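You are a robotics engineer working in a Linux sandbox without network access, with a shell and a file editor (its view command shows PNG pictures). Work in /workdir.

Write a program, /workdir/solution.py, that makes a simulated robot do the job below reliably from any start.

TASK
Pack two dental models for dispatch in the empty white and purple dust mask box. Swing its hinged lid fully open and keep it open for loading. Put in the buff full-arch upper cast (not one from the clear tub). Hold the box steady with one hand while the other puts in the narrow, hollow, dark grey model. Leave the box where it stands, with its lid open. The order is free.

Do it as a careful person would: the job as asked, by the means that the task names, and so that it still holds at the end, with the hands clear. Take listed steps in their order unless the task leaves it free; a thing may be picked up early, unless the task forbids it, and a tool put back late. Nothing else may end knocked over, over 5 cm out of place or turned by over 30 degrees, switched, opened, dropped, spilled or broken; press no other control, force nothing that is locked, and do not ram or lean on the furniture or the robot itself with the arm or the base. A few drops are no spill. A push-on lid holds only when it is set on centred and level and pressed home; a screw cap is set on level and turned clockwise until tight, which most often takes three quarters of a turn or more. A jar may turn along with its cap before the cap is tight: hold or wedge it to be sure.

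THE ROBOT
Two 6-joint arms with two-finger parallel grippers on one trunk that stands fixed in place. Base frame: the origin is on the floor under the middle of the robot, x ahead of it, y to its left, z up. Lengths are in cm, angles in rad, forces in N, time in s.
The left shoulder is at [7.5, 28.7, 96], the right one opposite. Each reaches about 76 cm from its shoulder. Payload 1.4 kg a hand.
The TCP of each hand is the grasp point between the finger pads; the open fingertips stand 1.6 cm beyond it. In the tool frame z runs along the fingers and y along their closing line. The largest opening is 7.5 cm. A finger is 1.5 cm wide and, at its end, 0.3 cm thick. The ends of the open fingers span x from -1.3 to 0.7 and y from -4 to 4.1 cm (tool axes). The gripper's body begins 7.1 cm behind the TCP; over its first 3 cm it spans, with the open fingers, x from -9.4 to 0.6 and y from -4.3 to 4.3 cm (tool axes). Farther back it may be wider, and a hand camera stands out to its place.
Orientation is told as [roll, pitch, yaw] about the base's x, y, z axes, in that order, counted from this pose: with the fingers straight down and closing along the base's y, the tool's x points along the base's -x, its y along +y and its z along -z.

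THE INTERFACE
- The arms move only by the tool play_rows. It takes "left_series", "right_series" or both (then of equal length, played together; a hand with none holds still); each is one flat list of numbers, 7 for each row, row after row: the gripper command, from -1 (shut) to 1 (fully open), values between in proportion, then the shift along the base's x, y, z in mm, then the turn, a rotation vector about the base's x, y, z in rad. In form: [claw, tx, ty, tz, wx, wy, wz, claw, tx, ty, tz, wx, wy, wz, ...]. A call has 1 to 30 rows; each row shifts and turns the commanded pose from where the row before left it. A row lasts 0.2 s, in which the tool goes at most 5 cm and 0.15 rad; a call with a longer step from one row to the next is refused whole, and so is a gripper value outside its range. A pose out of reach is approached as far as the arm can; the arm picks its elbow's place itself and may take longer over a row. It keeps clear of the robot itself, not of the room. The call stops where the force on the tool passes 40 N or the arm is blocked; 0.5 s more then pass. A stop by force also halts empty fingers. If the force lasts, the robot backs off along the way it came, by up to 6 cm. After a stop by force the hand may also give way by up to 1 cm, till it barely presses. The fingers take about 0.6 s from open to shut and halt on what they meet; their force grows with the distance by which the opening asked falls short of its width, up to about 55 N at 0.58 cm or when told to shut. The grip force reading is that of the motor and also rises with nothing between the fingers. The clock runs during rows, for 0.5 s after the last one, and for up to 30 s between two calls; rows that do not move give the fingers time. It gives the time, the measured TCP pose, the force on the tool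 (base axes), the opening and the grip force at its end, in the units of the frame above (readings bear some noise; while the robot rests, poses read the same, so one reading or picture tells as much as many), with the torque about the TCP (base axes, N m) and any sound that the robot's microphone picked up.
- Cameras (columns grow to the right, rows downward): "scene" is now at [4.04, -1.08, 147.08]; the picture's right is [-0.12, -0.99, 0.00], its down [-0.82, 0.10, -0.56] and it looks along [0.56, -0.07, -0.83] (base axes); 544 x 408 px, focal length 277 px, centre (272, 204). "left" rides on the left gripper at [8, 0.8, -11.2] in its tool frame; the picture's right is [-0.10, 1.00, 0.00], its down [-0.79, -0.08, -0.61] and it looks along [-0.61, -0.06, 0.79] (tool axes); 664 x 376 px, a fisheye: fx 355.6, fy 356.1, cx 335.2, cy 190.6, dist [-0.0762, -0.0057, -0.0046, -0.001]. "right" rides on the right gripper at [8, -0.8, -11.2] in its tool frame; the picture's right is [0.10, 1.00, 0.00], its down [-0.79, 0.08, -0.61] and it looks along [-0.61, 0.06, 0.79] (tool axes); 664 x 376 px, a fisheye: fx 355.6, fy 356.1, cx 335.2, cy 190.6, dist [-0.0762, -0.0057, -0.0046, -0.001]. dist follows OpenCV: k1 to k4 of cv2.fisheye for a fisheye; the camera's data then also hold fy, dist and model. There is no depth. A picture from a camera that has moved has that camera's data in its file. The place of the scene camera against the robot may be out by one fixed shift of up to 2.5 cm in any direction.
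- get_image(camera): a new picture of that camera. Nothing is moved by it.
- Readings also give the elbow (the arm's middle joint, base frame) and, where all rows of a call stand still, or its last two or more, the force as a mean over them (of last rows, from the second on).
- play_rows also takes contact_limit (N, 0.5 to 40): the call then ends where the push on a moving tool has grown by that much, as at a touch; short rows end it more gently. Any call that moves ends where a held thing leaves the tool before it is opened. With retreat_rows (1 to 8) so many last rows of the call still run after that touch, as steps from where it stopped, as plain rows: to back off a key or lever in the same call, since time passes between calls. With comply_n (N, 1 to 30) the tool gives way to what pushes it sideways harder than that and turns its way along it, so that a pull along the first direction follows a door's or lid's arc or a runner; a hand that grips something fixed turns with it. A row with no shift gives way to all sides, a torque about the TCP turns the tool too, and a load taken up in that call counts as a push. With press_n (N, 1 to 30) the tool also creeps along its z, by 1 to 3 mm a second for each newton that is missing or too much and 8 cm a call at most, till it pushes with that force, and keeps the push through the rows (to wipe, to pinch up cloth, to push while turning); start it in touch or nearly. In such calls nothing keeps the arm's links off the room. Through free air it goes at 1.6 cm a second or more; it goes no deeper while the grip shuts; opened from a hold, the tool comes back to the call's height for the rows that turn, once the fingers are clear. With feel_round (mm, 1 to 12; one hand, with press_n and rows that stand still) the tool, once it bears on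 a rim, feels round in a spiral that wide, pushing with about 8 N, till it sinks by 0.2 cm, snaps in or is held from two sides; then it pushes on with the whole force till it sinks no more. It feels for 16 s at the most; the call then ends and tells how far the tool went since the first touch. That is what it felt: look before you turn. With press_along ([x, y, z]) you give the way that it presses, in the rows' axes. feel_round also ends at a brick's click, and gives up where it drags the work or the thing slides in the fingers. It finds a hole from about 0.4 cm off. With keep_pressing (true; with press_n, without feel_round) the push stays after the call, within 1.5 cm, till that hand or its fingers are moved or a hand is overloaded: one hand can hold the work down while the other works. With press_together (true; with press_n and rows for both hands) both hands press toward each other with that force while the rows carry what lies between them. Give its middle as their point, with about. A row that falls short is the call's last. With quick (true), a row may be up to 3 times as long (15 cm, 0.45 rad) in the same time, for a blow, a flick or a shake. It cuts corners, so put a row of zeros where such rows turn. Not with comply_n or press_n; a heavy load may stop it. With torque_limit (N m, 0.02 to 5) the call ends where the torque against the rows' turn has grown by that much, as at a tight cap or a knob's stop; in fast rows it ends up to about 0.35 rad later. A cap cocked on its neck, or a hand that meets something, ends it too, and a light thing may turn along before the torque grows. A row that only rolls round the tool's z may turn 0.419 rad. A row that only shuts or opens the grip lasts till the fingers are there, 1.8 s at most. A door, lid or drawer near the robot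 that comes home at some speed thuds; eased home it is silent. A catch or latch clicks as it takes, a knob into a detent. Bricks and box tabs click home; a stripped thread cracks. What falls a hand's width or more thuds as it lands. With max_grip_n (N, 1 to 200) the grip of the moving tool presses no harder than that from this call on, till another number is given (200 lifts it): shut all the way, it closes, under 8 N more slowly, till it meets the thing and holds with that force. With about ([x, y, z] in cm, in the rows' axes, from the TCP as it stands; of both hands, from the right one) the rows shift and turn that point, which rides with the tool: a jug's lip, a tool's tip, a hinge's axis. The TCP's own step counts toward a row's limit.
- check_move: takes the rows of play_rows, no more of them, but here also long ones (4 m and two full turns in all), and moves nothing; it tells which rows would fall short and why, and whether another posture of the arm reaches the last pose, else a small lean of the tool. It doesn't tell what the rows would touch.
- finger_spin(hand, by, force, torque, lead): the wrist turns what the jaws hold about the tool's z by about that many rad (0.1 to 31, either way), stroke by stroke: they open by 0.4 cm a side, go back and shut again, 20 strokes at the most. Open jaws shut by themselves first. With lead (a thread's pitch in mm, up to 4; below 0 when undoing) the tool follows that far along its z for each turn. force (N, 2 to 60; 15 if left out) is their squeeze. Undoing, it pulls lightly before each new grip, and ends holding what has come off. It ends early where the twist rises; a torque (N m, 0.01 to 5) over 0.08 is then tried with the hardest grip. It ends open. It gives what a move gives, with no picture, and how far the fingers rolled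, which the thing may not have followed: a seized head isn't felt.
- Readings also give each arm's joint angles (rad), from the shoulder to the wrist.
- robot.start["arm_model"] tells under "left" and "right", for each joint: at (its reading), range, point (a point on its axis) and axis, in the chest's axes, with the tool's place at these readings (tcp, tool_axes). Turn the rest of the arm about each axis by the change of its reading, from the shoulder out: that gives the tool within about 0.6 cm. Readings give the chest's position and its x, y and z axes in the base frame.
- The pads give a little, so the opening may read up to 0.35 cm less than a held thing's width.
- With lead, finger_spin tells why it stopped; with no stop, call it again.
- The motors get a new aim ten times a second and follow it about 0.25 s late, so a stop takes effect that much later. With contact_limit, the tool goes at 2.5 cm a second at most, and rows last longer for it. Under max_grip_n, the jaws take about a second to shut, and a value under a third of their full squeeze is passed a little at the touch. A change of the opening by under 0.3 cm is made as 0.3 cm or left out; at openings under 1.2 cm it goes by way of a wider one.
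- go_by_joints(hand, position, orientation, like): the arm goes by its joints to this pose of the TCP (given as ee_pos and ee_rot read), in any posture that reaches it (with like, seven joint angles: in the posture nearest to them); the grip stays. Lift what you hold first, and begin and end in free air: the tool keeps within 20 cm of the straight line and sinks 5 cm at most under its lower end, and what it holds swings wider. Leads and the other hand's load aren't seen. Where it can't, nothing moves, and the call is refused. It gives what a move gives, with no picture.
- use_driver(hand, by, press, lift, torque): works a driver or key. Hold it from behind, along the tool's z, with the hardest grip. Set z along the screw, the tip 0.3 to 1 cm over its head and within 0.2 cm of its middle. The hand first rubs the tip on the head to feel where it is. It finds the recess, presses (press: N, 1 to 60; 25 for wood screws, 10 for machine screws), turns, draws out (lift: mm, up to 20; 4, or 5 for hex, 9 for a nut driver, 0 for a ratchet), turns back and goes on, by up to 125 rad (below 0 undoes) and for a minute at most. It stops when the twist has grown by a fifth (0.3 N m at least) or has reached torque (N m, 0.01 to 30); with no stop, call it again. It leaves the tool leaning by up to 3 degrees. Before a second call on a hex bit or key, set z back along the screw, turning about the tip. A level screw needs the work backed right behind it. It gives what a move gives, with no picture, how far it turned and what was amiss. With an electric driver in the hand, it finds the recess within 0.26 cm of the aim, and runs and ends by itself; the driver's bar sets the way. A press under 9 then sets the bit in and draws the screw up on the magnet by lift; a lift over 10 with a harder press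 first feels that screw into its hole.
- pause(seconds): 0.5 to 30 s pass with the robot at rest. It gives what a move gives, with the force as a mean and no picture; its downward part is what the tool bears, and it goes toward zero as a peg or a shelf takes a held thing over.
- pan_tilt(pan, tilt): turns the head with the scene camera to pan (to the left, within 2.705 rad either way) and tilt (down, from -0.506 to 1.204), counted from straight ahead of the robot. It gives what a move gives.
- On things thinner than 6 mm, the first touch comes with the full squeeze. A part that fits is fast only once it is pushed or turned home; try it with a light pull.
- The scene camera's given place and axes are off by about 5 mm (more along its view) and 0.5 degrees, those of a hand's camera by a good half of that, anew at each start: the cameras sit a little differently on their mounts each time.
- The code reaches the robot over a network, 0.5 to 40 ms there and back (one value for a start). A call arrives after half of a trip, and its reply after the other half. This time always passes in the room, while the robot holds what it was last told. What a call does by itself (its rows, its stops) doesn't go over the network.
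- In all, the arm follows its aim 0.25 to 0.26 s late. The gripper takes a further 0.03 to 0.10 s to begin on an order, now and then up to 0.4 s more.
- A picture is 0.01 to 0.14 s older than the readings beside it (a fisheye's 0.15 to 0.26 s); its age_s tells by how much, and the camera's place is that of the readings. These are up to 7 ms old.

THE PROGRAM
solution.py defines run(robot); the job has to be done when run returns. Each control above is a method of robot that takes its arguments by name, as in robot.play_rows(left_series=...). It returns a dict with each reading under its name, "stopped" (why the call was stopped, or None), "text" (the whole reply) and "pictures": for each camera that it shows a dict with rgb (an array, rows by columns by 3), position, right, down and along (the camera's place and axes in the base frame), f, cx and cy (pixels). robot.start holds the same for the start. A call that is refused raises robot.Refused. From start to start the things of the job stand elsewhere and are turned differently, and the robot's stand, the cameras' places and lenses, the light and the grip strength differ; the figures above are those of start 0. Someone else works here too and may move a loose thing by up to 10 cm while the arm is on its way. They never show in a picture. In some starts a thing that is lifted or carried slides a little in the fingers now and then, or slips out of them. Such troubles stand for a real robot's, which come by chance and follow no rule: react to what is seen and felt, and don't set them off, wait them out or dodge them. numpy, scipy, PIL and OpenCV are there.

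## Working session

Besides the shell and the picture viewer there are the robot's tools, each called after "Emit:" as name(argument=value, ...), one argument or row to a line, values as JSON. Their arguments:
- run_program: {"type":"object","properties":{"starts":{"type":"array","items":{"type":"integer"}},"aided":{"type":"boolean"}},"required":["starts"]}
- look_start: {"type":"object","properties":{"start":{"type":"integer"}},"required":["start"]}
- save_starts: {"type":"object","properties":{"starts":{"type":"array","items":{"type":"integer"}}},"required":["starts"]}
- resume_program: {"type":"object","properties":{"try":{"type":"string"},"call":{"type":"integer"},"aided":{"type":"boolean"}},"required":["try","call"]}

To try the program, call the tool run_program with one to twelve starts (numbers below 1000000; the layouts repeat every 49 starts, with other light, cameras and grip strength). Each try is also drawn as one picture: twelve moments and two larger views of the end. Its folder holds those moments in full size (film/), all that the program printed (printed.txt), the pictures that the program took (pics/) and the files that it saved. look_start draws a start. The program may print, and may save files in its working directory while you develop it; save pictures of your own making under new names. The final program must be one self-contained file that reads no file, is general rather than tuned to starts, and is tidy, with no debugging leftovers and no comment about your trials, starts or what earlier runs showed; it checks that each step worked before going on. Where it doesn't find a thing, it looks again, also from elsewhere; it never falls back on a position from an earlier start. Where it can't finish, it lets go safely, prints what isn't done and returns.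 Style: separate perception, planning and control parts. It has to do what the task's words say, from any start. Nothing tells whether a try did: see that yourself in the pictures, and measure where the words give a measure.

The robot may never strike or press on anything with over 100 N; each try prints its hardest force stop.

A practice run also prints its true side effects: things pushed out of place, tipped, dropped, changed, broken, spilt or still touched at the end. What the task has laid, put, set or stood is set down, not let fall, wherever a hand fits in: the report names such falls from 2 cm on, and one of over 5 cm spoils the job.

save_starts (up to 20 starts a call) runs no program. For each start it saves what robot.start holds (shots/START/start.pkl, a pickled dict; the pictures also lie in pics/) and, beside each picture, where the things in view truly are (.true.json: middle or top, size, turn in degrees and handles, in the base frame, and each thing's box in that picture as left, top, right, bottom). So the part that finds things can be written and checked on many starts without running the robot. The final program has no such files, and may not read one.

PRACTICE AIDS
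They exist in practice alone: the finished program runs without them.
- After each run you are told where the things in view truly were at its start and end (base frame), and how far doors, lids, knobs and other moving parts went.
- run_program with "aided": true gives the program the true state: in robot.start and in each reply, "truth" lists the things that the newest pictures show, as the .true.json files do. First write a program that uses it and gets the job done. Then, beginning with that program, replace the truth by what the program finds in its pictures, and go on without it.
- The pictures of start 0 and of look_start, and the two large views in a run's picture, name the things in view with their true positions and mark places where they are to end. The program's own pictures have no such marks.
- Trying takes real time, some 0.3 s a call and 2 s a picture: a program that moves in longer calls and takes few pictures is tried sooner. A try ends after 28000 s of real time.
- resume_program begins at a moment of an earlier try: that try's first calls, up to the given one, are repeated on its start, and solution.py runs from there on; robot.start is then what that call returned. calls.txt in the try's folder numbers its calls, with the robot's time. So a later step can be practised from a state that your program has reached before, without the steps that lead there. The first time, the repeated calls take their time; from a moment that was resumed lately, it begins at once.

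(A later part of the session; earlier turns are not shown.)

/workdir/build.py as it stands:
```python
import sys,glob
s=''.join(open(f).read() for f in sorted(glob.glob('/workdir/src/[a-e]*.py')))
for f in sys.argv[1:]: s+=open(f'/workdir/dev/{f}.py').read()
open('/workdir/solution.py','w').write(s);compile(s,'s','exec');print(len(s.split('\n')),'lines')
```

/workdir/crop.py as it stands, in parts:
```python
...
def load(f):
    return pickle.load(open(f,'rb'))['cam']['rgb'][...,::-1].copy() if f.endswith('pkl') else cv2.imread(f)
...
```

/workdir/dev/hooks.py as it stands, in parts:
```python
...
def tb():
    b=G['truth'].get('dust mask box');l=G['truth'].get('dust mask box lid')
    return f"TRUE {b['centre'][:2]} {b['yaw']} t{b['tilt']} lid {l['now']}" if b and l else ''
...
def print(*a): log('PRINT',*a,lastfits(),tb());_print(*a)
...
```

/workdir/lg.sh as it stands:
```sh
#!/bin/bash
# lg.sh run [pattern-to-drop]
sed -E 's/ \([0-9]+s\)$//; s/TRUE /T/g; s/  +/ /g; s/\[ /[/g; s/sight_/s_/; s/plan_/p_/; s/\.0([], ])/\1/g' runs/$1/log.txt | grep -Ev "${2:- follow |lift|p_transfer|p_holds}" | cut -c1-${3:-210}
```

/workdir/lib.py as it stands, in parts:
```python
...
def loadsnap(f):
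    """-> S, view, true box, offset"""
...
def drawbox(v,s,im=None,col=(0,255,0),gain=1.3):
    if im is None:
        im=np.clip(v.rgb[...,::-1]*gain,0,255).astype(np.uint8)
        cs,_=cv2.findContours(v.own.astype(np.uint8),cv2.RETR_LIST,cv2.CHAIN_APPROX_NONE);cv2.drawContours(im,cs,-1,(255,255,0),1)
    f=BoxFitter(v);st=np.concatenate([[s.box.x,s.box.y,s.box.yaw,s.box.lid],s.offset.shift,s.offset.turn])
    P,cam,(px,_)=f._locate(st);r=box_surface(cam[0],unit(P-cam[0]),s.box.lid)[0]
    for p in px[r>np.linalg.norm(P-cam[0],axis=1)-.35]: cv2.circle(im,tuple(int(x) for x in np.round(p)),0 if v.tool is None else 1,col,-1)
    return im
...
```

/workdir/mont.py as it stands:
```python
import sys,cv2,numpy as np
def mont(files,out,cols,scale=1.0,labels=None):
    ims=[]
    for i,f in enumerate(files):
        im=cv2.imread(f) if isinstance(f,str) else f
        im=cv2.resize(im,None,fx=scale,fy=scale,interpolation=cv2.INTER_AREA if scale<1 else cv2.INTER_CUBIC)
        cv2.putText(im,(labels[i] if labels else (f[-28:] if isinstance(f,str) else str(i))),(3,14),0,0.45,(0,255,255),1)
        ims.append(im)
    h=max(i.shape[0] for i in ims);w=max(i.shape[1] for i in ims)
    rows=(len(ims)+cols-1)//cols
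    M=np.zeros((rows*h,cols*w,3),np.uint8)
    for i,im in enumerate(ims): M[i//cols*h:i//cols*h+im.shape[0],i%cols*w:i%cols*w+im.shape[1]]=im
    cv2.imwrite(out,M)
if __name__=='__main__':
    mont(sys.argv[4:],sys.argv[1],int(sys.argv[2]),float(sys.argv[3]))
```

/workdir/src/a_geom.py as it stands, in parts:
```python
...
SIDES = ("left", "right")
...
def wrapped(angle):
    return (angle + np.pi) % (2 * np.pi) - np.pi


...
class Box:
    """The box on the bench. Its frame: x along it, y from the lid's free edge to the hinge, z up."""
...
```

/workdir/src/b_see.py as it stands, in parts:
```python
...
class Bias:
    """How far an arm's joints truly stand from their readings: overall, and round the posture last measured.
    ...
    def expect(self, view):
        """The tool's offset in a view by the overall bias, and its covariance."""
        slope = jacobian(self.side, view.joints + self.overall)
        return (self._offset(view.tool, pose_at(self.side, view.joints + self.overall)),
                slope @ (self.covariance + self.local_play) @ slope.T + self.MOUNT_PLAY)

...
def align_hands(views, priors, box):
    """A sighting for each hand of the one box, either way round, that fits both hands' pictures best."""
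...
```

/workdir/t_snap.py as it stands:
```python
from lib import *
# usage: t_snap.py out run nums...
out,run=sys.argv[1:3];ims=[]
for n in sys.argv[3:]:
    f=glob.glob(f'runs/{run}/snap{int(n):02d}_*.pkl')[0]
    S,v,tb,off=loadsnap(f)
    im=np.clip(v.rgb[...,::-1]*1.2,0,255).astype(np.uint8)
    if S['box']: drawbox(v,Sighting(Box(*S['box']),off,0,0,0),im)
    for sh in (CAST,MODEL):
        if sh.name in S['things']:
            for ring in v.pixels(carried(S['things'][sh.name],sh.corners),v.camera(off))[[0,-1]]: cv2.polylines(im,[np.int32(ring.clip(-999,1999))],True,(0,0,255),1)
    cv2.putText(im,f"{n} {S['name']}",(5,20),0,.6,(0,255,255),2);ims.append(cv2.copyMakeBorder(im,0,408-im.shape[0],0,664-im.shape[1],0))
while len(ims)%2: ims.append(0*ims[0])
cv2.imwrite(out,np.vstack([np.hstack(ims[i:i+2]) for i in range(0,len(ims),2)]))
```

Emit:
run_program(
  starts=[82,104,108,109,77,99],
  aided=true,
)

```text
start 82: the program ran to its end; ended at 54 s after 10 calls; force stops 0; side effects: none; picture: runs/027_start82/film.png
truly, at the start (base frame, cm): dust mask box lid middle [69.2, 6.5, 80.9], turned to -0.0 degrees (shut 0.0, open 110.0); buff upper cast middle [56.1, -20.5, 75.4], turned 18.0 degrees; dust mask box middle [69.2, 6.5, 77.4], turned -55.0 degrees; hollow printed model middle [46.4, 10.0, 75.4], turned -85.0 degrees; small base former middle [59.2, 28.8, 75.6], turned -90.0 degrees
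truly, at the end (base frame, cm): dust mask box lid middle [69.2, 6.5, 80.9], turned to -0.0 degrees (shut 0.0, open 110.0); buff upper cast middle [56.1, -20.5, 75.4], turned 18.0 degrees; dust mask box middle [69.2, 6.5, 77.4], turned -55.0 degrees; hollow printed model middle [46.4, 10.0, 75.4], turned -85.0 degrees
truly, parts that move: dust mask box lid turns from 0 (shut) to 110 (open) degrees: -0 at the start, -0 to -0 on the way, -0 at the end
Traceback (most recent call last):
  File "solution.py", line 2362, in run
    try: _run(_Robot(robot))
         ~~~~^^^^^^^^^^^^^^^
  File "solution.py", line 2377, in _run
    j=Job(robot);j.stand_back();j.calibrate();j.crack_lid()
                                ~~~~~~~~~~~^^
  File "solution.py", line 2278, in new
    t=time.time();r=old(*a,**k);m=after(r,*a,**k)
                    ~~~^^^^^^^^
  File "solution.py", line 1914, in calibrate
    raise Setback("the cameras do not agree on the box")
<run_path>.Setback: the cameras do not agree on the box

start 104: the program ran to its end; ended at 136 s after 39 calls; force stops 0; side effects: none; picture: runs/027_start104/film.png
truly, at the start (base frame, cm): dust mask box lid middle [61.0, -2.7, 80.9], turned to -0.0 degrees (shut 0.0, open 110.0); buff upper cast middle [51.6, -27.2, 75.4], turned -168.0 degrees; dust mask box middle [61.0, -2.7, 77.4], turned 87.0 degrees; hollow printed model middle [37.7, 13.6, 75.4], turned 41.0 degrees; small base former middle [54.2, 28.7, 75.6], turned -90.0 degrees
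truly, at the end (base frame, cm): dust mask box lid middle [59.8, -3.0, 84.0], turned to 42.0 degrees (shut 0.0, open 110.0); buff upper cast middle [51.6, -27.2, 75.4], turned -168.0 degrees; dust mask box middle [61.0, -3.0, 77.4], turned 87.0 degrees; hollow printed model middle [37.7, 13.6, 75.4], turned 41.0 degrees; pumice jar lid middle [79.0, -1.0, 81.1], turned -90.0 degrees; pumice jar middle [79.0, -1.0, 77.7], turned -90.0 degrees; separator bottle cap middle [88.5, 15.0, 86.6], turned -90.0 degrees; separator bottle middle [88.5, 15.0, 80.5], turned -90.0 degrees; bench brush middle [78.0, -45.0, 77.9], turned -80.0 degrees; microfibre cloth middle [55.2, -52.2, 74.3], its own corners [[42.8, -41.5, 74.3], [44.2, -63.8, 74.4], [66.9, -62.5, 74.3], [65.4, -40.2, 74.4]], 100% lying open
truly, parts that move: dust mask box lid turns from 0 (shut) to 110 (open) degrees: -0 at the start, -0 to 42 on the way, 42 at the end; collet ring turns from 0 (shut) to 60 (open) degrees: 0 at the start, 0 to 0 on the way, 0 at the end

start 108: the program ran to its end; ended at 99 s after 39 calls; force stops 0; side effects: none; picture: runs/027_start108/film.png
truly, at the start (base frame, cm): dust mask box lid middle [68.9, 1.1, 80.9], turned to -0.0 degrees (shut 0.0, open 110.0); buff upper cast middle [49.3, -6.6, 75.4], turned -1.0 degrees; dust mask box middle [68.9, 1.1, 77.4], turned 93.0 degrees; hollow printed model middle [48.8, 11.3, 75.4], turned 138.0 degrees
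truly, at the end (base frame, cm): dust mask box lid middle [67.0, 0.9, 82.9], turned to 25.2 degrees (shut 0.0, open 110.0); buff upper cast middle [49.3, -6.6, 75.4], turned -1.0 degrees; dust mask box middle [67.5, 0.9, 77.4], turned 93.0 degrees; hollow printed model middle [48.8, 11.3, 75.4], turned 138.0 degrees; pumice jar lid middle [79.0, 4.0, 81.1], turned -90.0 degrees; pumice jar middle [79.0, 4.0, 77.7], turned -90.0 degrees; separator bottle cap middle [88.5, 20.0, 86.6], turned -90.0 degrees; separator bottle middle [88.5, 20.0, 80.5], turned -90.0 degrees; yellow cast scrap middle [64.5, 37.4, 77.8], turned -130.0 degrees; small base former middle [54.2, 33.7, 75.6], turned -90.0 degrees; yellow upper cast middle [63.5, 38.3, 75.7], turned 33.0 degrees; yellow cast scrap middle [62.8, 39.5, 77.4], turned -121.0 degrees; blue impression tray middle [65.1, 42.1, 78.2], turned 139.0 degrees; clear tub middle [65.4, 41.5, 77.4], turned -148.0 degrees; white cast scrap middle [59.2, 40.6, 76.7], turned -66.0 degrees; yellow cast scrap middle [64.1, 44.4, 78.4], turned -157.0 degrees
truly, parts that move: dust mask box lid turns from 0 (shut) to 110 (open) degrees: -0 at the start, -0 to 25.2 on the way, 25.2 at the end; collet ring turns from 0 (shut) to 60 (open) degrees: 0 at the start, 0 to 0 on the way, 0 at the end

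start 109: the program ran to its end; ended at 121 s after 41 calls; force stops 0; side effects: none; picture: runs/027_start109/film.png
truly, at the start (base frame, cm): dust mask box lid middle [67.0, 8.6, 80.9], turned to -0.0 degrees (shut 0.0, open 110.0); buff upper cast middle [46.1, -14.1, 75.4], turned 113.0 degrees; dust mask box middle [67.0, 8.6, 77.4], turned 81.0 degrees; hollow printed model middle [48.7, 22.6, 75.4], turned 172.0 degrees; small base former middle [54.2, 33.7, 75.6], turned -90.0 degrees
truly, at the end (base frame, cm): dust mask box lid middle [65.8, 8.8, 83.0], turned to 27.3 degrees (shut 0.0, open 110.0); buff upper cast middle [46.1, -14.1, 75.4], turned 113.0 degrees; dust mask box middle [66.3, 8.7, 77.4], turned 80.0 degrees; hollow printed model middle [48.7, 22.6, 75.4], turned 172.0 degrees; pumice jar lid middle [79.0, 4.0, 81.1], turned -90.0 degrees; pumice jar middle [79.0, 4.0, 77.7], turned -90.0 degrees; yellow cast scrap middle [64.5, 37.4, 77.8], turned -130.0 degrees; separator bottle cap middle [88.5, 20.0, 86.6], turned -90.0 degrees; separator bottle middle [88.5, 20.0, 80.5], turned -90.0 degrees; yellow upper cast middle [63.5, 38.3, 75.7], turned 33.0 degrees; yellow cast scrap middle [62.8, 39.5, 77.4], turned -121.0 degrees; yellow cast scrap middle [70.2, 40.4, 75.4], turned -147.0 degrees; blue impression tray middle [65.1, 42.1, 78.2], turned 139.0 degrees; yellow cast scrap middle [68.3, 41.5, 75.7], turned -144.0 degrees; small base former middle [54.2, 33.7, 75.6], turned -90.0 degrees; clear tub middle [65.4, 41.5, 77.4], turned -148.0 degrees
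truly, parts that move: dust mask box lid turns from 0 (shut) to 110 (open) degrees: -0 at the start, -0 to 27.3 on the way, 27.3 at the end; collet ring turns from 0 (shut) to 60 (open) degrees: 0 at the start, 0 to 0 on the way, 0 at the end

start 77: the program ran to its end; ended at 136 s after 37 calls; force stops 0; side effects: none; picture: runs/027_start77/film.png
truly, at the start (base frame, cm): dust mask box lid middle [61.0, 4.0, 80.9], turned to -0.0 degrees (shut 0.0, open 110.0); buff upper cast middle [39.0, -7.7, 75.4], turned -5.0 degrees; dust mask box middle [61.0, 4.0, 77.4], turned -90.0 degrees; hollow printed model middle [43.3, 26.1, 75.4], turned 135.0 degrees; small base former middle [54.2, 28.7, 75.6], turned -90.0 degrees; white cast scrap middle [59.2, 35.6, 76.7], turned -66.0 degrees; yellow cast scrap middle [62.8, 34.5, 77.4], turned -121.0 degrees; yellow cast scrap middle [64.5, 32.4, 77.8], turned -130.0 degrees; blue impression tray middle [65.1, 37.1, 78.2], turned 139.0 degrees; yellow upper cast middle [63.5, 33.3, 75.7], turned 33.0 degrees; yellow cast scrap middle [62.2, 39.4, 77.2], turned -146.0 degrees; yellow cast scrap middle [64.1, 39.4, 78.4], turned -157.0 degrees; clear tub middle [65.4, 36.5, 77.4], turned -148.0 degrees; collet ring middle [48.8, 54.4, 75.3], turned to 0.0 degrees (shut 0.0, open 60.0); handpiece middle [48.4, 54.8, 75.3], turned 53.0 degrees
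truly, at the end (base frame, cm): dust mask box lid middle [60.9, 4.1, 81.1], turned to 1.8 degrees (shut 0.0, open 110.0); buff upper cast middle [39.0, -7.7, 75.4], turned -5.0 degrees; dust mask box middle [60.9, 4.1, 77.4], turned -90.0 degrees; hollow printed model middle [43.3, 26.1, 75.4], turned 135.0 degrees; pumice jar lid middle [79.0, -1.0, 81.1], turned -90.0 degrees; pumice jar middle [79.0, -1.0, 77.7], turned -90.0 degrees; separator bottle middle [88.5, 15.0, 80.5], turned -90.0 degrees; yellow cast scrap middle [64.5, 32.4, 77.8], turned -130.0 degrees; separator bottle cap middle [88.5, 15.0, 86.6], turned -90.0 degrees; small base former middle [54.2, 28.7, 75.6], turned -90.0 degrees; yellow upper cast middle [63.5, 33.3, 75.7], turned 33.0 degrees; yellow cast scrap middle [62.8, 34.5, 77.4], turned -121.0 degrees; yellow cast scrap middle [70.2, 35.4, 75.4], turned -147.0 degrees; blue impression tray middle [65.1, 37.1, 78.2], turned 139.0 degrees; yellow cast scrap middle [68.3, 36.5, 75.7], turned -144.0 degrees; clear tub middle [65.4, 36.5, 77.4], turned -148.0 degrees
truly, parts that move: dust mask box lid turns from 0 (shut) to 110 (open) degrees: -0 at the start, -0 to 2 on the way, 1.8 at the end; collet ring turns from 0 (shut) to 60 (open) degrees: 0 at the start, 0 to 0 on the way, 0 at the end

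start 99: the program ran to its end; ended at 97 s after 34 calls; force stops 0; side effects: none; picture: runs/027_start99/film.png
truly, at the start (base frame, cm): dust mask box lid middle [61.9, -0.2, 80.9], turned to -0.0 degrees (shut 0.0, open 110.0); buff upper cast middle [37.8, -6.8, 75.4], turned -133.0 degrees; dust mask box middle [61.9, -0.2, 77.4], turned -90.0 degrees; hollow printed model middle [56.9, 14.9, 75.4], turned -53.0 degrees; small base former middle [49.2, 33.8, 75.6], turned -90.0 degrees
truly, at the end (base frame, cm): dust mask box lid middle [62.0, -0.3, 80.9], turned to 0.4 degrees (shut 0.0, open 110.0); buff upper cast middle [37.8, -6.8, 75.4], turned -133.0 degrees; dust mask box middle [62.0, -0.3, 77.4], turned -90.0 degrees; hollow printed model middle [56.9, 14.9, 75.4], turned -53.0 degrees; pumice jar lid middle [74.0, 4.0, 81.1], turned -90.0 degrees; pumice jar middle [74.0, 4.0, 77.7], turned -90.0 degrees; separator bottle middle [83.5, 20.0, 80.5], turned -90.0 degrees; separator bottle cap middle [83.5, 20.0, 86.6], turned -90.0 degrees; bench brush middle [73.0, -40.0, 77.9], turned -80.0 degrees; small base former middle [49.2, 33.8, 75.6], turned -90.0 degrees; microfibre cloth middle [50.2, -47.2, 74.3], its own corners [[37.8, -36.5, 74.3], [39.2, -58.8, 74.4], [61.9, -57.5, 74.3], [60.4, -35.2, 74.4]], 100% lying open; yellow upper cast middle [58.5, 38.3, 75.7], turned 33.0 degrees
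truly, parts that move: dust mask box lid turns from 0 (shut) to 110 (open) degrees: -0 at the start, -0 to 0.4 on the way, 0.4 at the end; collet ring turns from 0 (shut) to 60 (open) degrees: 0 at the start, 0 to 0 on the way, 0 at the end
```

```bash
cd /workdir && python build.py hooks; export OMP_NUM_THREADS=1 OPENBLAS_NUM_THREADS=1 && for s in 77 99 108; do ./lg.sh 027_start$s "calibrate|s_box|follow" 130 | head -10; done; python t_snap.py v/a.png 027_start82 1 2 3 4; cat runs/027_start82/log.txt | head -3 | cut -c1-200;  grep PRINT runs/025_start62/log.txt runs/025_start69/log.txt runs/025_start7[04]/log.txt; python - <<'EOF'
import cv2,pickle,glob,numpy as np
ims=[]
for r in ('027_start77','027_start99'):
    row=[]
    for f in sorted(glob.glob(f'/workdir/runs/{r}/snap*_*.pkl'))[-2:]:
        S=pickle.load(open(f,'rb'))
        im=S['cam']['rgb'][20:280,150:530,::-1]
        row.append(cv2.resize(np.uint8(np.clip(im*1.3,0,255)),None,fx=1.5,fy=1.5,interpolation=cv2.INTER_CUBIC))
    ims.append(np.hstack(row))
cv2.imwrite('/workdir/v/b.png',np.vstack(ims))
EOF
```

```text
2368 lines
[12] p_crack 0.38 ang 25 [-7.2 4.6] b45 [-4.6 -4.6] b15
[27] bear_on -0.9 l [0.96 0.34 0.9 ] r [-0.26 0.01 0.02]
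[29] forces [8.3, -0.2, -0.2] [-5.5, -3, 2.8] T[61.1, 4.1] -90 t0 lid -0.0
[30] lift T[61.1, 4.1] -90 t0 lid -0 77.4 [66.43, 11.79, 81.18] [55.33, 9.66, 79.98]
[31] lift T[61, 4.1] -90 t0 lid 0 77.4 [66.4, 11.75, 81.18] [55.52, 9.82, 81.02]
[32] lift T[61, 4.1] -90 t0 lid 2 77.4 [66.41, 11.74, 81.22] [55.93, 9.77, 82.12]
[33] lift T[60.9, 4.1] -90 t0 lid 1.8 77.4 [66.24, 11.72, 81.08] [56.27, 9.78, 82.8]
[34] lift T[60.9, 4.1] -90 t0 lid 1.8 77.4 [66.24, 11.72, 81.1] [56.4, 9.81, 83.32]
[35] lift T[60.9, 4.1] -90 t0 lid 1.8 77.4 [66.6, 11.79, 81.1] [55.6, 9.52, 83.47]
[36] lift T[60.9, 4.1] -90 t0 lid 1.8 77.4 [67.58, 11.68, 81.99] [54.4, 9.21, 83.53]
[10] p_crack 0.51 ang 23 [5.7 -4.6] b15 [7.7 4.6] b50
[24] bear_on -0.9 l [-0.37 -0.12 -0.03] r [0.88 -0.2 1.09]
[26] forces [-6.1, 2.8, 2.1] [9.4, 1.2, -0.7] T[62, -0.4] -89 t0 lid -0.0
[27] lift T[62, -0.4] -89 t0 lid -0 77.4 [56.38, -6.41, 80.14] [67.31, -8.09, 81.79]
[28] lift T[62, -0.4] -89 t0 lid 0.3 77.4 [56.69, -6.51, 81.64] [67.27, -8.09, 81.81]
[29] lift T[62, -0.3] -90 t0 lid 0.4 77.4 [57.01, -6.33, 82.46] [67.21, -7.88, 81.75]
[30] lift T[62, -0.3] -90 t0 lid 0.4 77.4 [57.46, -6.3, 83.32] [67.21, -7.87, 81.73]
[31] lift T[62, -0.3] -90 t0 lid 0.4 77.4 [57.45, -6.31, 83.31] [67.21, -7.87, 81.73]
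[32] lift T[62, -0.3] -90 t0 lid 0.4 77.4 [56.47, -6.13, 83.52] [67.61, -8.02, 81.74]
[33] lift T[62, -0.3] -90 t0 lid 0.4 77.4 [55.35, -5.81, 83.5] [68.56, -8.09, 82.58]
[10] p_crack 3.50 ang 43 [9.2 -1.6] b12 [-9.2 -2. ] b13
[27] bear_on -1.8 l [0.38 0.99 0.15] r [0.36 -1.19 0.19]
[29] forces [-8.9, 3.8, 0.4] [-4, -2.5, 1.8] T[69.2, 1] 92 t0 lid -0.0
[30] lift T[68.9, 1.1] 92 t0 lid 0.8 77.4 [70.14, 11.43, 80.73] [71.05, -9.49, 79.53]
[31] lift T[68.6, 1.1] 93 t0 lid 7.4 77.4 [70.11, 11.36, 81.87] [71.03, -9.38, 80.76]
[32] lift T[68.4, 1] 93 t0 lid 12.5 77.4 [69.57, 11.25, 82.66] [70.75, -9.35, 81.7]
[33] lift T[68, 1] 93 t0 lid 18.2 77.4 [68.97, 11.24, 83.33] [70.26, -9.35, 82.42]
[34] lift T[67.8, 1] 93 t0 lid 24.1 77.4 [68.51, 11.16, 83.99] [69.67, -9.45, 83.18]
[35] lift T[67.8, 1] 93 t0 lid 24.1 77.4 [68.51, 11.16, 83.97] [69.66, -9.45, 83.15]
[36] lift T[67.5, 0.9] 93 t0 lid 25.2 77.4 [68.21, 11.55, 84.28] [69.46, -9.86, 83.28]
[10] Traceback (most recent call last):
  File "solution.py", line 2362, in run
    try: _run(_Robot(robot))
runs/025_start62/log.txt:[14] PRINT Setback: the cameras do not agree on the box <322 0.92 l-0> <322 0.92 l-0> TRUE [58.5, -2.1] -146.0 t0 lid -0.0
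runs/025_start69/log.txt:[58] PRINT Setback: the box is not where it was <115 0.62 l27> <77 0.42 l28> TRUE [50.8, -5.3] -49.0 t0 lid 26.8
runs/025_start69/log.txt:[65] PRINT Setback: the box is not where it was <112 0.57 l27> <22 0.17 l26> TRUE [50.8, -5.3] -49.0 t0 lid 26.8
runs/025_start70/log.txt:[103] PRINT Setback: the box is not where it was <72 0.55 l110> <30 0.45 l110> TRUE [48.4, -3.0] -154.0 t0 lid 109.9
runs/025_start74/log.txt:[36] PRINT Setback: the box is not where it was <120 0.62 l39> <1 0.03 l39> TRUE [51.6, 6.5] -58.0 t0 lid 38.5
runs/025_start74/log.txt:[88] PRINT Setback: the dark model is not to be seen where it was  TRUE [51.8, 6.5] -58.0 t0 lid 110.0
```

View /workdir/v/b.png

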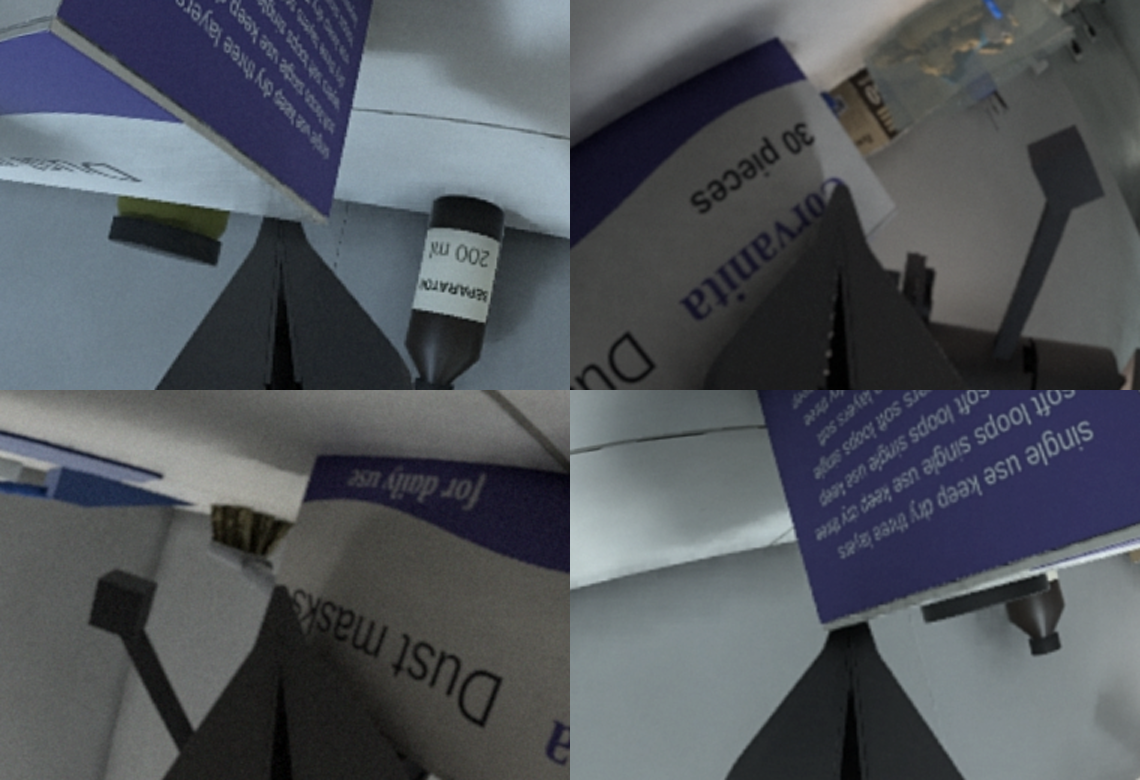

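View /workdir/v/a.png

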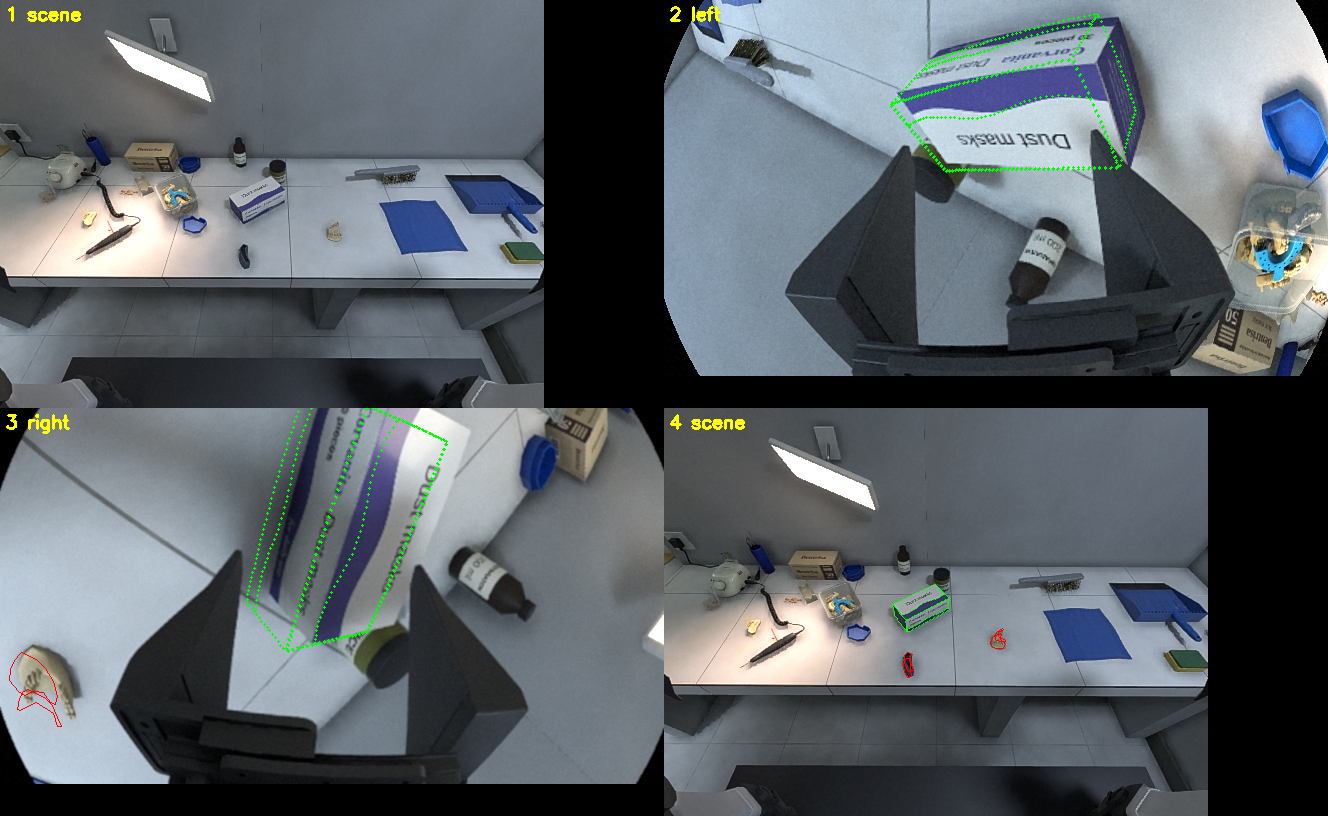

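```bash
cd /workdir && grep -n "^class \|^def " src/b_see.py; sed -n '/^class BoxFitter/,$p' src/b_see.py
```

```text
7:class Offset:
19:class Bias:
57:class View:
168:def mount_shift(view):
191:def wall_wave(x):
196:def lid_wave(x):
201:def box_surface(origin, rays, lid):
232:def box_edges(spacing):
256:class Sighting:
265:class BoxFitter:
391:def ink_match(view, box, offset, span):
412:def search_box(view, offset, lids, yaws=np.arange(0, 2 * np.pi, np.pi / 18)):
432:def track_box(view, offset, box):
441:def align_hands(views, priors, box):
class BoxFitter:
    """Lays the box's edges onto a picture. The state is x, y, yaw, lid, offset shift, offset turn."""

    def __init__(self, view):
        self.view = view
        self.edges = box_edges(0.45 if view.tool is not None else 0.6)
        blocked = view.own | ndimage.binary_dilation(view.dark, iterations=2 if view.tool is None else 4)
        self.layers = np.dstack([view.light, 1.5 * view.red, 1.5 * view.blue, view.purple])
        self.free = (~blocked).astype(np.float32)

    @staticmethod
    def _join(box, offset):
        return np.concatenate([[box.x, box.y, box.yaw, box.lid], offset.shift, offset.turn])

    @staticmethod
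    def _split(state):
        return Box(*state[:4]), Offset(state[4:7], state[7:])

    def _locate(self, state):
        """The edge points in the box's frame, the camera in that frame, and the points' pixels."""
        box, offset = self._split(state)
        camera = compose(inverse(box.pose), self.view.camera(offset))
        points, ahead, on_lid = self.edges
        both = np.stack([points, ahead])
        both[:, on_lid] = carried(lid_pose(box.lid), both[:, on_lid])
        return both[0], camera, self.view.pixels(both, camera)

    def _profiles(self, state, span):
        """For each edge point in sight: how its pixel moves with the state, and the contrast across it."""
        view = self.view
        points, camera, (pixels, ahead) = self._locate(state)
        tangent = unit(ahead - pixels)
        normal = np.stack([-tangent[:, 1], tangent[:, 0]], 1)
        aside = 1.0 if view.tool is None else 1.8
        probes = np.stack([pixels, pixels - aside * normal, pixels + aside * normal])
        reach, face, purple = box_surface(camera[0], view.rays(probes, camera), state[3])
        distance = np.linalg.norm(points - camera[0], axis=1)
        ink = purple[2].astype(float) - purple[1]
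        seen = (reach[0] > distance - 0.35) & ((face[1] != face[2]) | (ink != 0))
        seen &= view.sample(self.free, pixels) > (0.5 if span < 8 else -1)
        seen &= (np.abs(pixels - view.centre) < view.centre + span / 2).all(1)
        moves = np.stack([((self._locate(state + 1e-3 * step)[2][0] - pixels) * normal).sum(1) * 1e3
                          for step in np.eye(len(state))], 1)[seen]
        across = np.arange(-span - 1, span + 2)
        along = np.array([-1.0, 0, 1]) * (1 if view.tool is None else 2.5)
        grid = (pixels[seen, None, None] + across[:, None, None] * normal[seen, None, None]
                + along[:, None] * tangent[seen, None, None])
        colours = view.sample(self.layers, grid).mean(2)
        free = view.sample(self.free, grid).min(2) > 0.99
        free = free[:, 2:] & free[:, :-2]
        change = colours[:, 2:] - colours[:, :-2]
        plain = np.linalg.norm(change[..., :3], axis=-1)
        inked = np.maximum(change[..., 3] * ink[seen, None], 0)
        faint = 0.06 if view.tool is None else 0.03
        plain, inked = plain ** 2 / (plain ** 2 + faint ** 2), inked / (inked + 0.12)
        is_ink = (ink[seen] != 0)[:, None]
        response = np.where(is_ink, 0.35 * plain + 1.25 * inked, 0.8 * plain * (np.abs(change[..., 3]) < 0.15))
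        steep = np.where(is_ink, np.abs(change[..., 3]), 0) + np.linalg.norm(change[..., :3], axis=-1)
        return moves, response * free, steep * free, free, is_ink[:, 0], pixels[seen]

    def _search(self, state, prior, whiten, span, scale, rng):
        """A wide search over small motions of all the edges at once."""
        moves, response, _, free, _, _ = self._profiles(state, span)
        if len(moves) < 10:
            return state
        response = np.where(free, response, 0.2)
        rows = np.arange(len(moves))
        steps = scale * rng.normal(size=(3000, len(state))) @ np.linalg.inv(whiten).T
        steps[0] = 0
        for blur in (span / 7, span / 11, span / 18, span / 30):
            table = ndimage.maximum_filter1d(response, 1 + 2 * int(blur / 2), axis=1)
            table = np.pad(ndimage.gaussian_filter1d(table, max(blur / 2, 0.7), axis=1), ((0, 0), (1, 1)), constant_values=0.1)
            for _ in range(2):
                columns = np.clip(np.round(steps @ moves.T).astype(int) + span + 1, 0, 2 * span + 2)
                score = table[rows, columns].sum(1) - 0.8 * (((state + steps - prior) @ whiten.T) ** 2).sum(1)
                best = steps[np.argsort(-score)[:60]]
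                picks = rng.integers(0, len(best), (3, 700))
                steps = np.vstack([best, best[picks[0]] + 0.55 * (best[picks[1]] - best[picks[2]])])
        return state + best[0]

    def _polish(self, state, prior, whiten, span):
        """One weighted least-squares step onto the nearest strong edges."""
        moves, response, steep, free, is_ink, _ = self._profiles(state, span)
        information = whiten.T @ whiten
        if len(moves) < 10:
            return state, information, 0.0, 0.0
        across = np.arange(-span, span + 1)
        rows = np.arange(len(moves))
        peak = np.argmax(response * np.sqrt(steep) * np.exp(-(across / span) ** 2), 1).clip(1, 2 * span - 1)
        before, at, after = (steep[rows, peak + k] for k in (-1, 0, 1))
        shift = across[peak] + np.clip((after - before) / np.maximum(2 * (2 * at - before - after), 1e-6), -0.5, 0.5)
        strength = response[rows, peak] * (free[rows, peak - 1] & free[rows, peak + 1])
        step = np.zeros(len(state))
        for width in (span, span / 2, span / 3, span / 3):
            weight = 0.15 * strength ** 2 / (1 + ((shift - moves @ step) / width) ** 2) ** 2
            total = information + moves.T @ (moves * weight[:, None])
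            step = np.linalg.solve(total, moves.T @ (weight * shift) + information @ (prior - state))
        agreeing = strength * (np.abs(shift - moves @ step) < 1.3)
        return state + step, total, agreeing.sum(), agreeing.sum() / np.where(is_ink, 1.3, 0.7).sum()

    def fit(self, box, spread, offset, doubt=1e-8 * np.eye(6), tries=2):
        """The best sighting near a guess: a box with the spreads of its place, yaw and lid, an offset with its covariance."""
        prior = self._join(box, offset)
        whiten = np.linalg.inv(np.linalg.cholesky(block_diag(np.diag(np.square([spread[0], *spread])), doubt)))
        rng = np.random.default_rng(0)
        spans = (56, 24, 10) if self.view.tool is not None else (10,)
        best = None
        for attempt in range(tries + 1):
            state = prior
            for span in spans if attempt else spans[-1:]:
                state = self._search(state, prior, whiten, span, 1.2 * span / spans[0], rng)
            for span in (5, 4, 3, 3):
                state, information, support, share = self._polish(state, prior, whiten, span)
            merit = support * share - ((whiten @ (state - prior)) ** 2).sum()
            if best is None or merit > best[0]:
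                best = merit, Sighting(*self._split(state), np.linalg.inv(information)[4:, 4:], support, share)
        return best[1]

    def evidence(self, box, offset):
        """How much of the box's edges stands out in the picture, less a share for all that should."""
        _, response, _, free, _, pixels = self._profiles(self._join(box, offset), 4)
        gain = response[:, 3:6].max(1) - 0.5 * response[:, [0, 1, 7, 8]].mean(1) - 0.3
        overlap = np.exp(-((pixels[:, None] - pixels) ** 2).sum(-1) / 6).sum(1)
        return float((gain / overlap)[free[:, 4]].sum())


def ink_match(view, box, offset, span):
    """Slide the box's purple print over the picture: how well it matches at best, and the box there."""
    camera = view.camera(offset)
    middle = np.round(view.pixels(box.middle + 2 * UP, camera)).astype(int)
    half = int(16 * view.focal[0] / np.linalg.norm(box.middle - camera[0]))
    steps = np.arange(-half, half + 1)
    grid = np.stack(np.meshgrid(steps, steps), -1) + middle
    local = compose(inverse(box.pose), camera)
    _, face, purple = box_surface(local[0], view.rays(grid, local), box.lid)
    ink = cv2.GaussianBlur(purple.astype(np.float32), (0, 0), 1.2)
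    near = cv2.dilate((face > 0).astype(np.float32), np.ones((13, 13), np.uint8))
    steps = np.arange(-half - span, half + span + 1)
    seen = view.sample(cv2.GaussianBlur(view.purple, (0, 0), 0.9), np.stack(np.meshgrid(steps, steps), -1) + middle)
    match = 2 * cv2.matchTemplate(seen, ink, cv2.TM_CCORR)
    match /= cv2.matchTemplate(seen ** 2, near, cv2.TM_CCORR) + (ink ** 2).sum() + 5
    _, score, _, corner = cv2.minMaxLoc(match)
    height = box.middle[2] + 2
    shift = view.on_level(middle + np.array(corner) - span, height, camera) - view.on_level(middle, height, camera)
    return score, replace(box, x=box.x + shift[0], y=box.y + shift[1])


def search_box(view, offset, lids, yaws=np.arange(0, 2 * np.pi, np.pi / 18)):
    """Look for the box all over a picture of the head camera, with its lid near one of the given angles."""
    camera = view.camera(offset)
    mass = cv2.GaussianBlur(ndimage.minimum_filter(view.purple * (view.light > -1.9), 2) ** 2, (0, 0), 7)
    rows, columns = np.indices(view.shape)
    spots = view.on_level(np.stack([columns, rows], -1), BENCH_Z + RIM / 2, camera)
    mass[np.hypot(spots[..., 0] - 55, spots[..., 1]) > 45] = 0
    x, y, _ = spots[np.unravel_index(np.argmax(mass), mass.shape)]
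    guesses = [ink_match(view, Box(x, y, yaw, lid), offset, 36) for yaw in yaws for lid in lids]
    guesses = sorted(guesses, key=lambda guess: -guess[0])[:6]
    fitter = BoxFitter(view)
    found = []
    for _, guess in guesses:
        guess = ink_match(view, guess, offset, 6)[1]
        sighting = fitter.fit(guess, (0.8, 0.1, 0.25 if len(lids) > 1 else 0.02), offset, tries=1)
        found.append((ink_match(view, sighting.box, offset, 1)[0] + sighting.share, sighting))
    merit, sighting = max(found, key=lambda pair: pair[0])
    return sighting if merit > 0.9 else None


def track_box(view, offset, box):
    """Find the box again in a picture of the head camera, with its lid at any angle."""
    fitter = BoxFitter(view)
    lids = np.linspace(0, LID_STOP, 12)
    sightings = [fitter.fit(replace(box, lid=lid), (0.7, 0.08, 0.08), offset, tries=1) for lid in lids]
    best = max(sightings, key=lambda sighting: fitter.evidence(sighting.box, offset))
    return best if best.share > 0.55 and ink_match(view, best.box, offset, 1)[0] > 0.5 else None


def align_hands(views, priors, box):
    """A sighting for each hand of the one box, either way round, that fits both hands' pictures best."""
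    fitters = {side: BoxFitter(view) for side, view in views.items()}
    results = []
    for turn in (0.0, np.pi):
        guess = replace(box, yaw=wrapped(box.yaw + turn))
        alone = [fitter.fit(guess, (1.4, 0.05, 0.002), *priors[side], 4) for side, fitter in fitters.items()]
        weights = [(sighting.support * sighting.share) ** 2 + 1 for sighting in alone]
        guess = Box(*np.average([(s.box.x, s.box.y, s.box.yaw) for s in alone], 0, weights))
        both = {side: fitter.fit(guess, (0.01, 0.001, 0.002), *priors[side], 6) for side, fitter in fitters.items()}
        results.append((sum(sighting.support * sighting.share for sighting in both.values()), both))
    return max(results, key=lambda result: result[0])[1]
```

```bash
cd /workdir && export OMP_NUM_THREADS=1 OPENBLAS_NUM_THREADS=1 && cat > t_cal2.py <<'EOF'
from lib import *
from multiprocessing import Pool
def one(run):
    F=lambda n:loadsnap(glob.glob(f'runs/{run}/snap{n:02d}_*.pkl')[0])
    A=[F(2),F(3)];box=Box(*A[0][0]['box']);views={a[0]['name']:a[1] for a in A}
    s=align_hands(views,{h:Bias(h).expect(views[h]) for h in SIDES},box);tb=A[0][2];b=s['left'].box
    ims=[drawbox(views[h],s[h]) for h in SIDES]
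    return f"{run} err {b.x-tb.x:+.1f} {b.y-tb.y:+.1f} {np.degrees(wrapped(b.yaw-tb.yaw)):+.0f} "+' '.join(f"<{k.support:.0f} {k.share:.2f}>" for k in s.values()),np.hstack(ims),min(k.share for k in s.values())
if __name__=='__main__':
    R=Pool(2).map(one,[r.split('/')[1] for p in sys.argv[1:] for r in sorted(glob.glob(f'runs/{p}*'))])
    for r in R: print(r[0])
    cv2.imwrite('v/a.png',np.vstack([r[1] for r in sorted(R,key=lambda r:r[2])[:2]]))
EOF
python t_cal2.py 025 027
```

```text
025_start61 err -0.1 +0.2 +0 <240 0.87> <314 0.92>
025_start62 err +0.3 +0.3 +0 <227 0.64> <143 0.54>
025_start63 err -0.1 +0.3 -1 <371 0.94> <274 0.79>
025_start64 err +0.1 +0.2 -0 <287 0.75> <288 0.83>
025_start65 err -0.1 +0.2 -0 <386 0.84> <232 0.77>
025_start67 err -0.3 -0.0 +1 <281 0.77> <278 0.74>
025_start69 err -0.3 +0.6 -0 <314 0.73> <347 0.89>
025_start70 err +0.4 -0.1 +0 <222 0.68> <231 0.84>
025_start72 err +0.1 +0.0 +1 <225 0.69> <318 0.72>
025_start74 err +0.4 -0.2 +3 <252 0.89> <321 0.85>
025_start75 err -0.3 +0.3 +0 <338 0.86> <355 0.83>
025_start76 err +0.3 +0.3 -3 <243 0.85> <278 0.70>
027_start104 err -0.2 -0.4 +0 <292 0.93> <385 0.93>
027_start108 err -0.1 -0.1 +1 <382 0.95> <294 0.81>
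027_start109 err -0.4 +0.4 -0 <278 0.78> <457 0.98>
027_start77 err +0.5 +0.1 +0 <363 0.88> <204 0.65>
027_start82 err -0.0 -0.4 -3 <398 0.94> <161 0.54>
027_start99 err +0.3 +0.1 +0 <213 0.67> <297 0.79>
```

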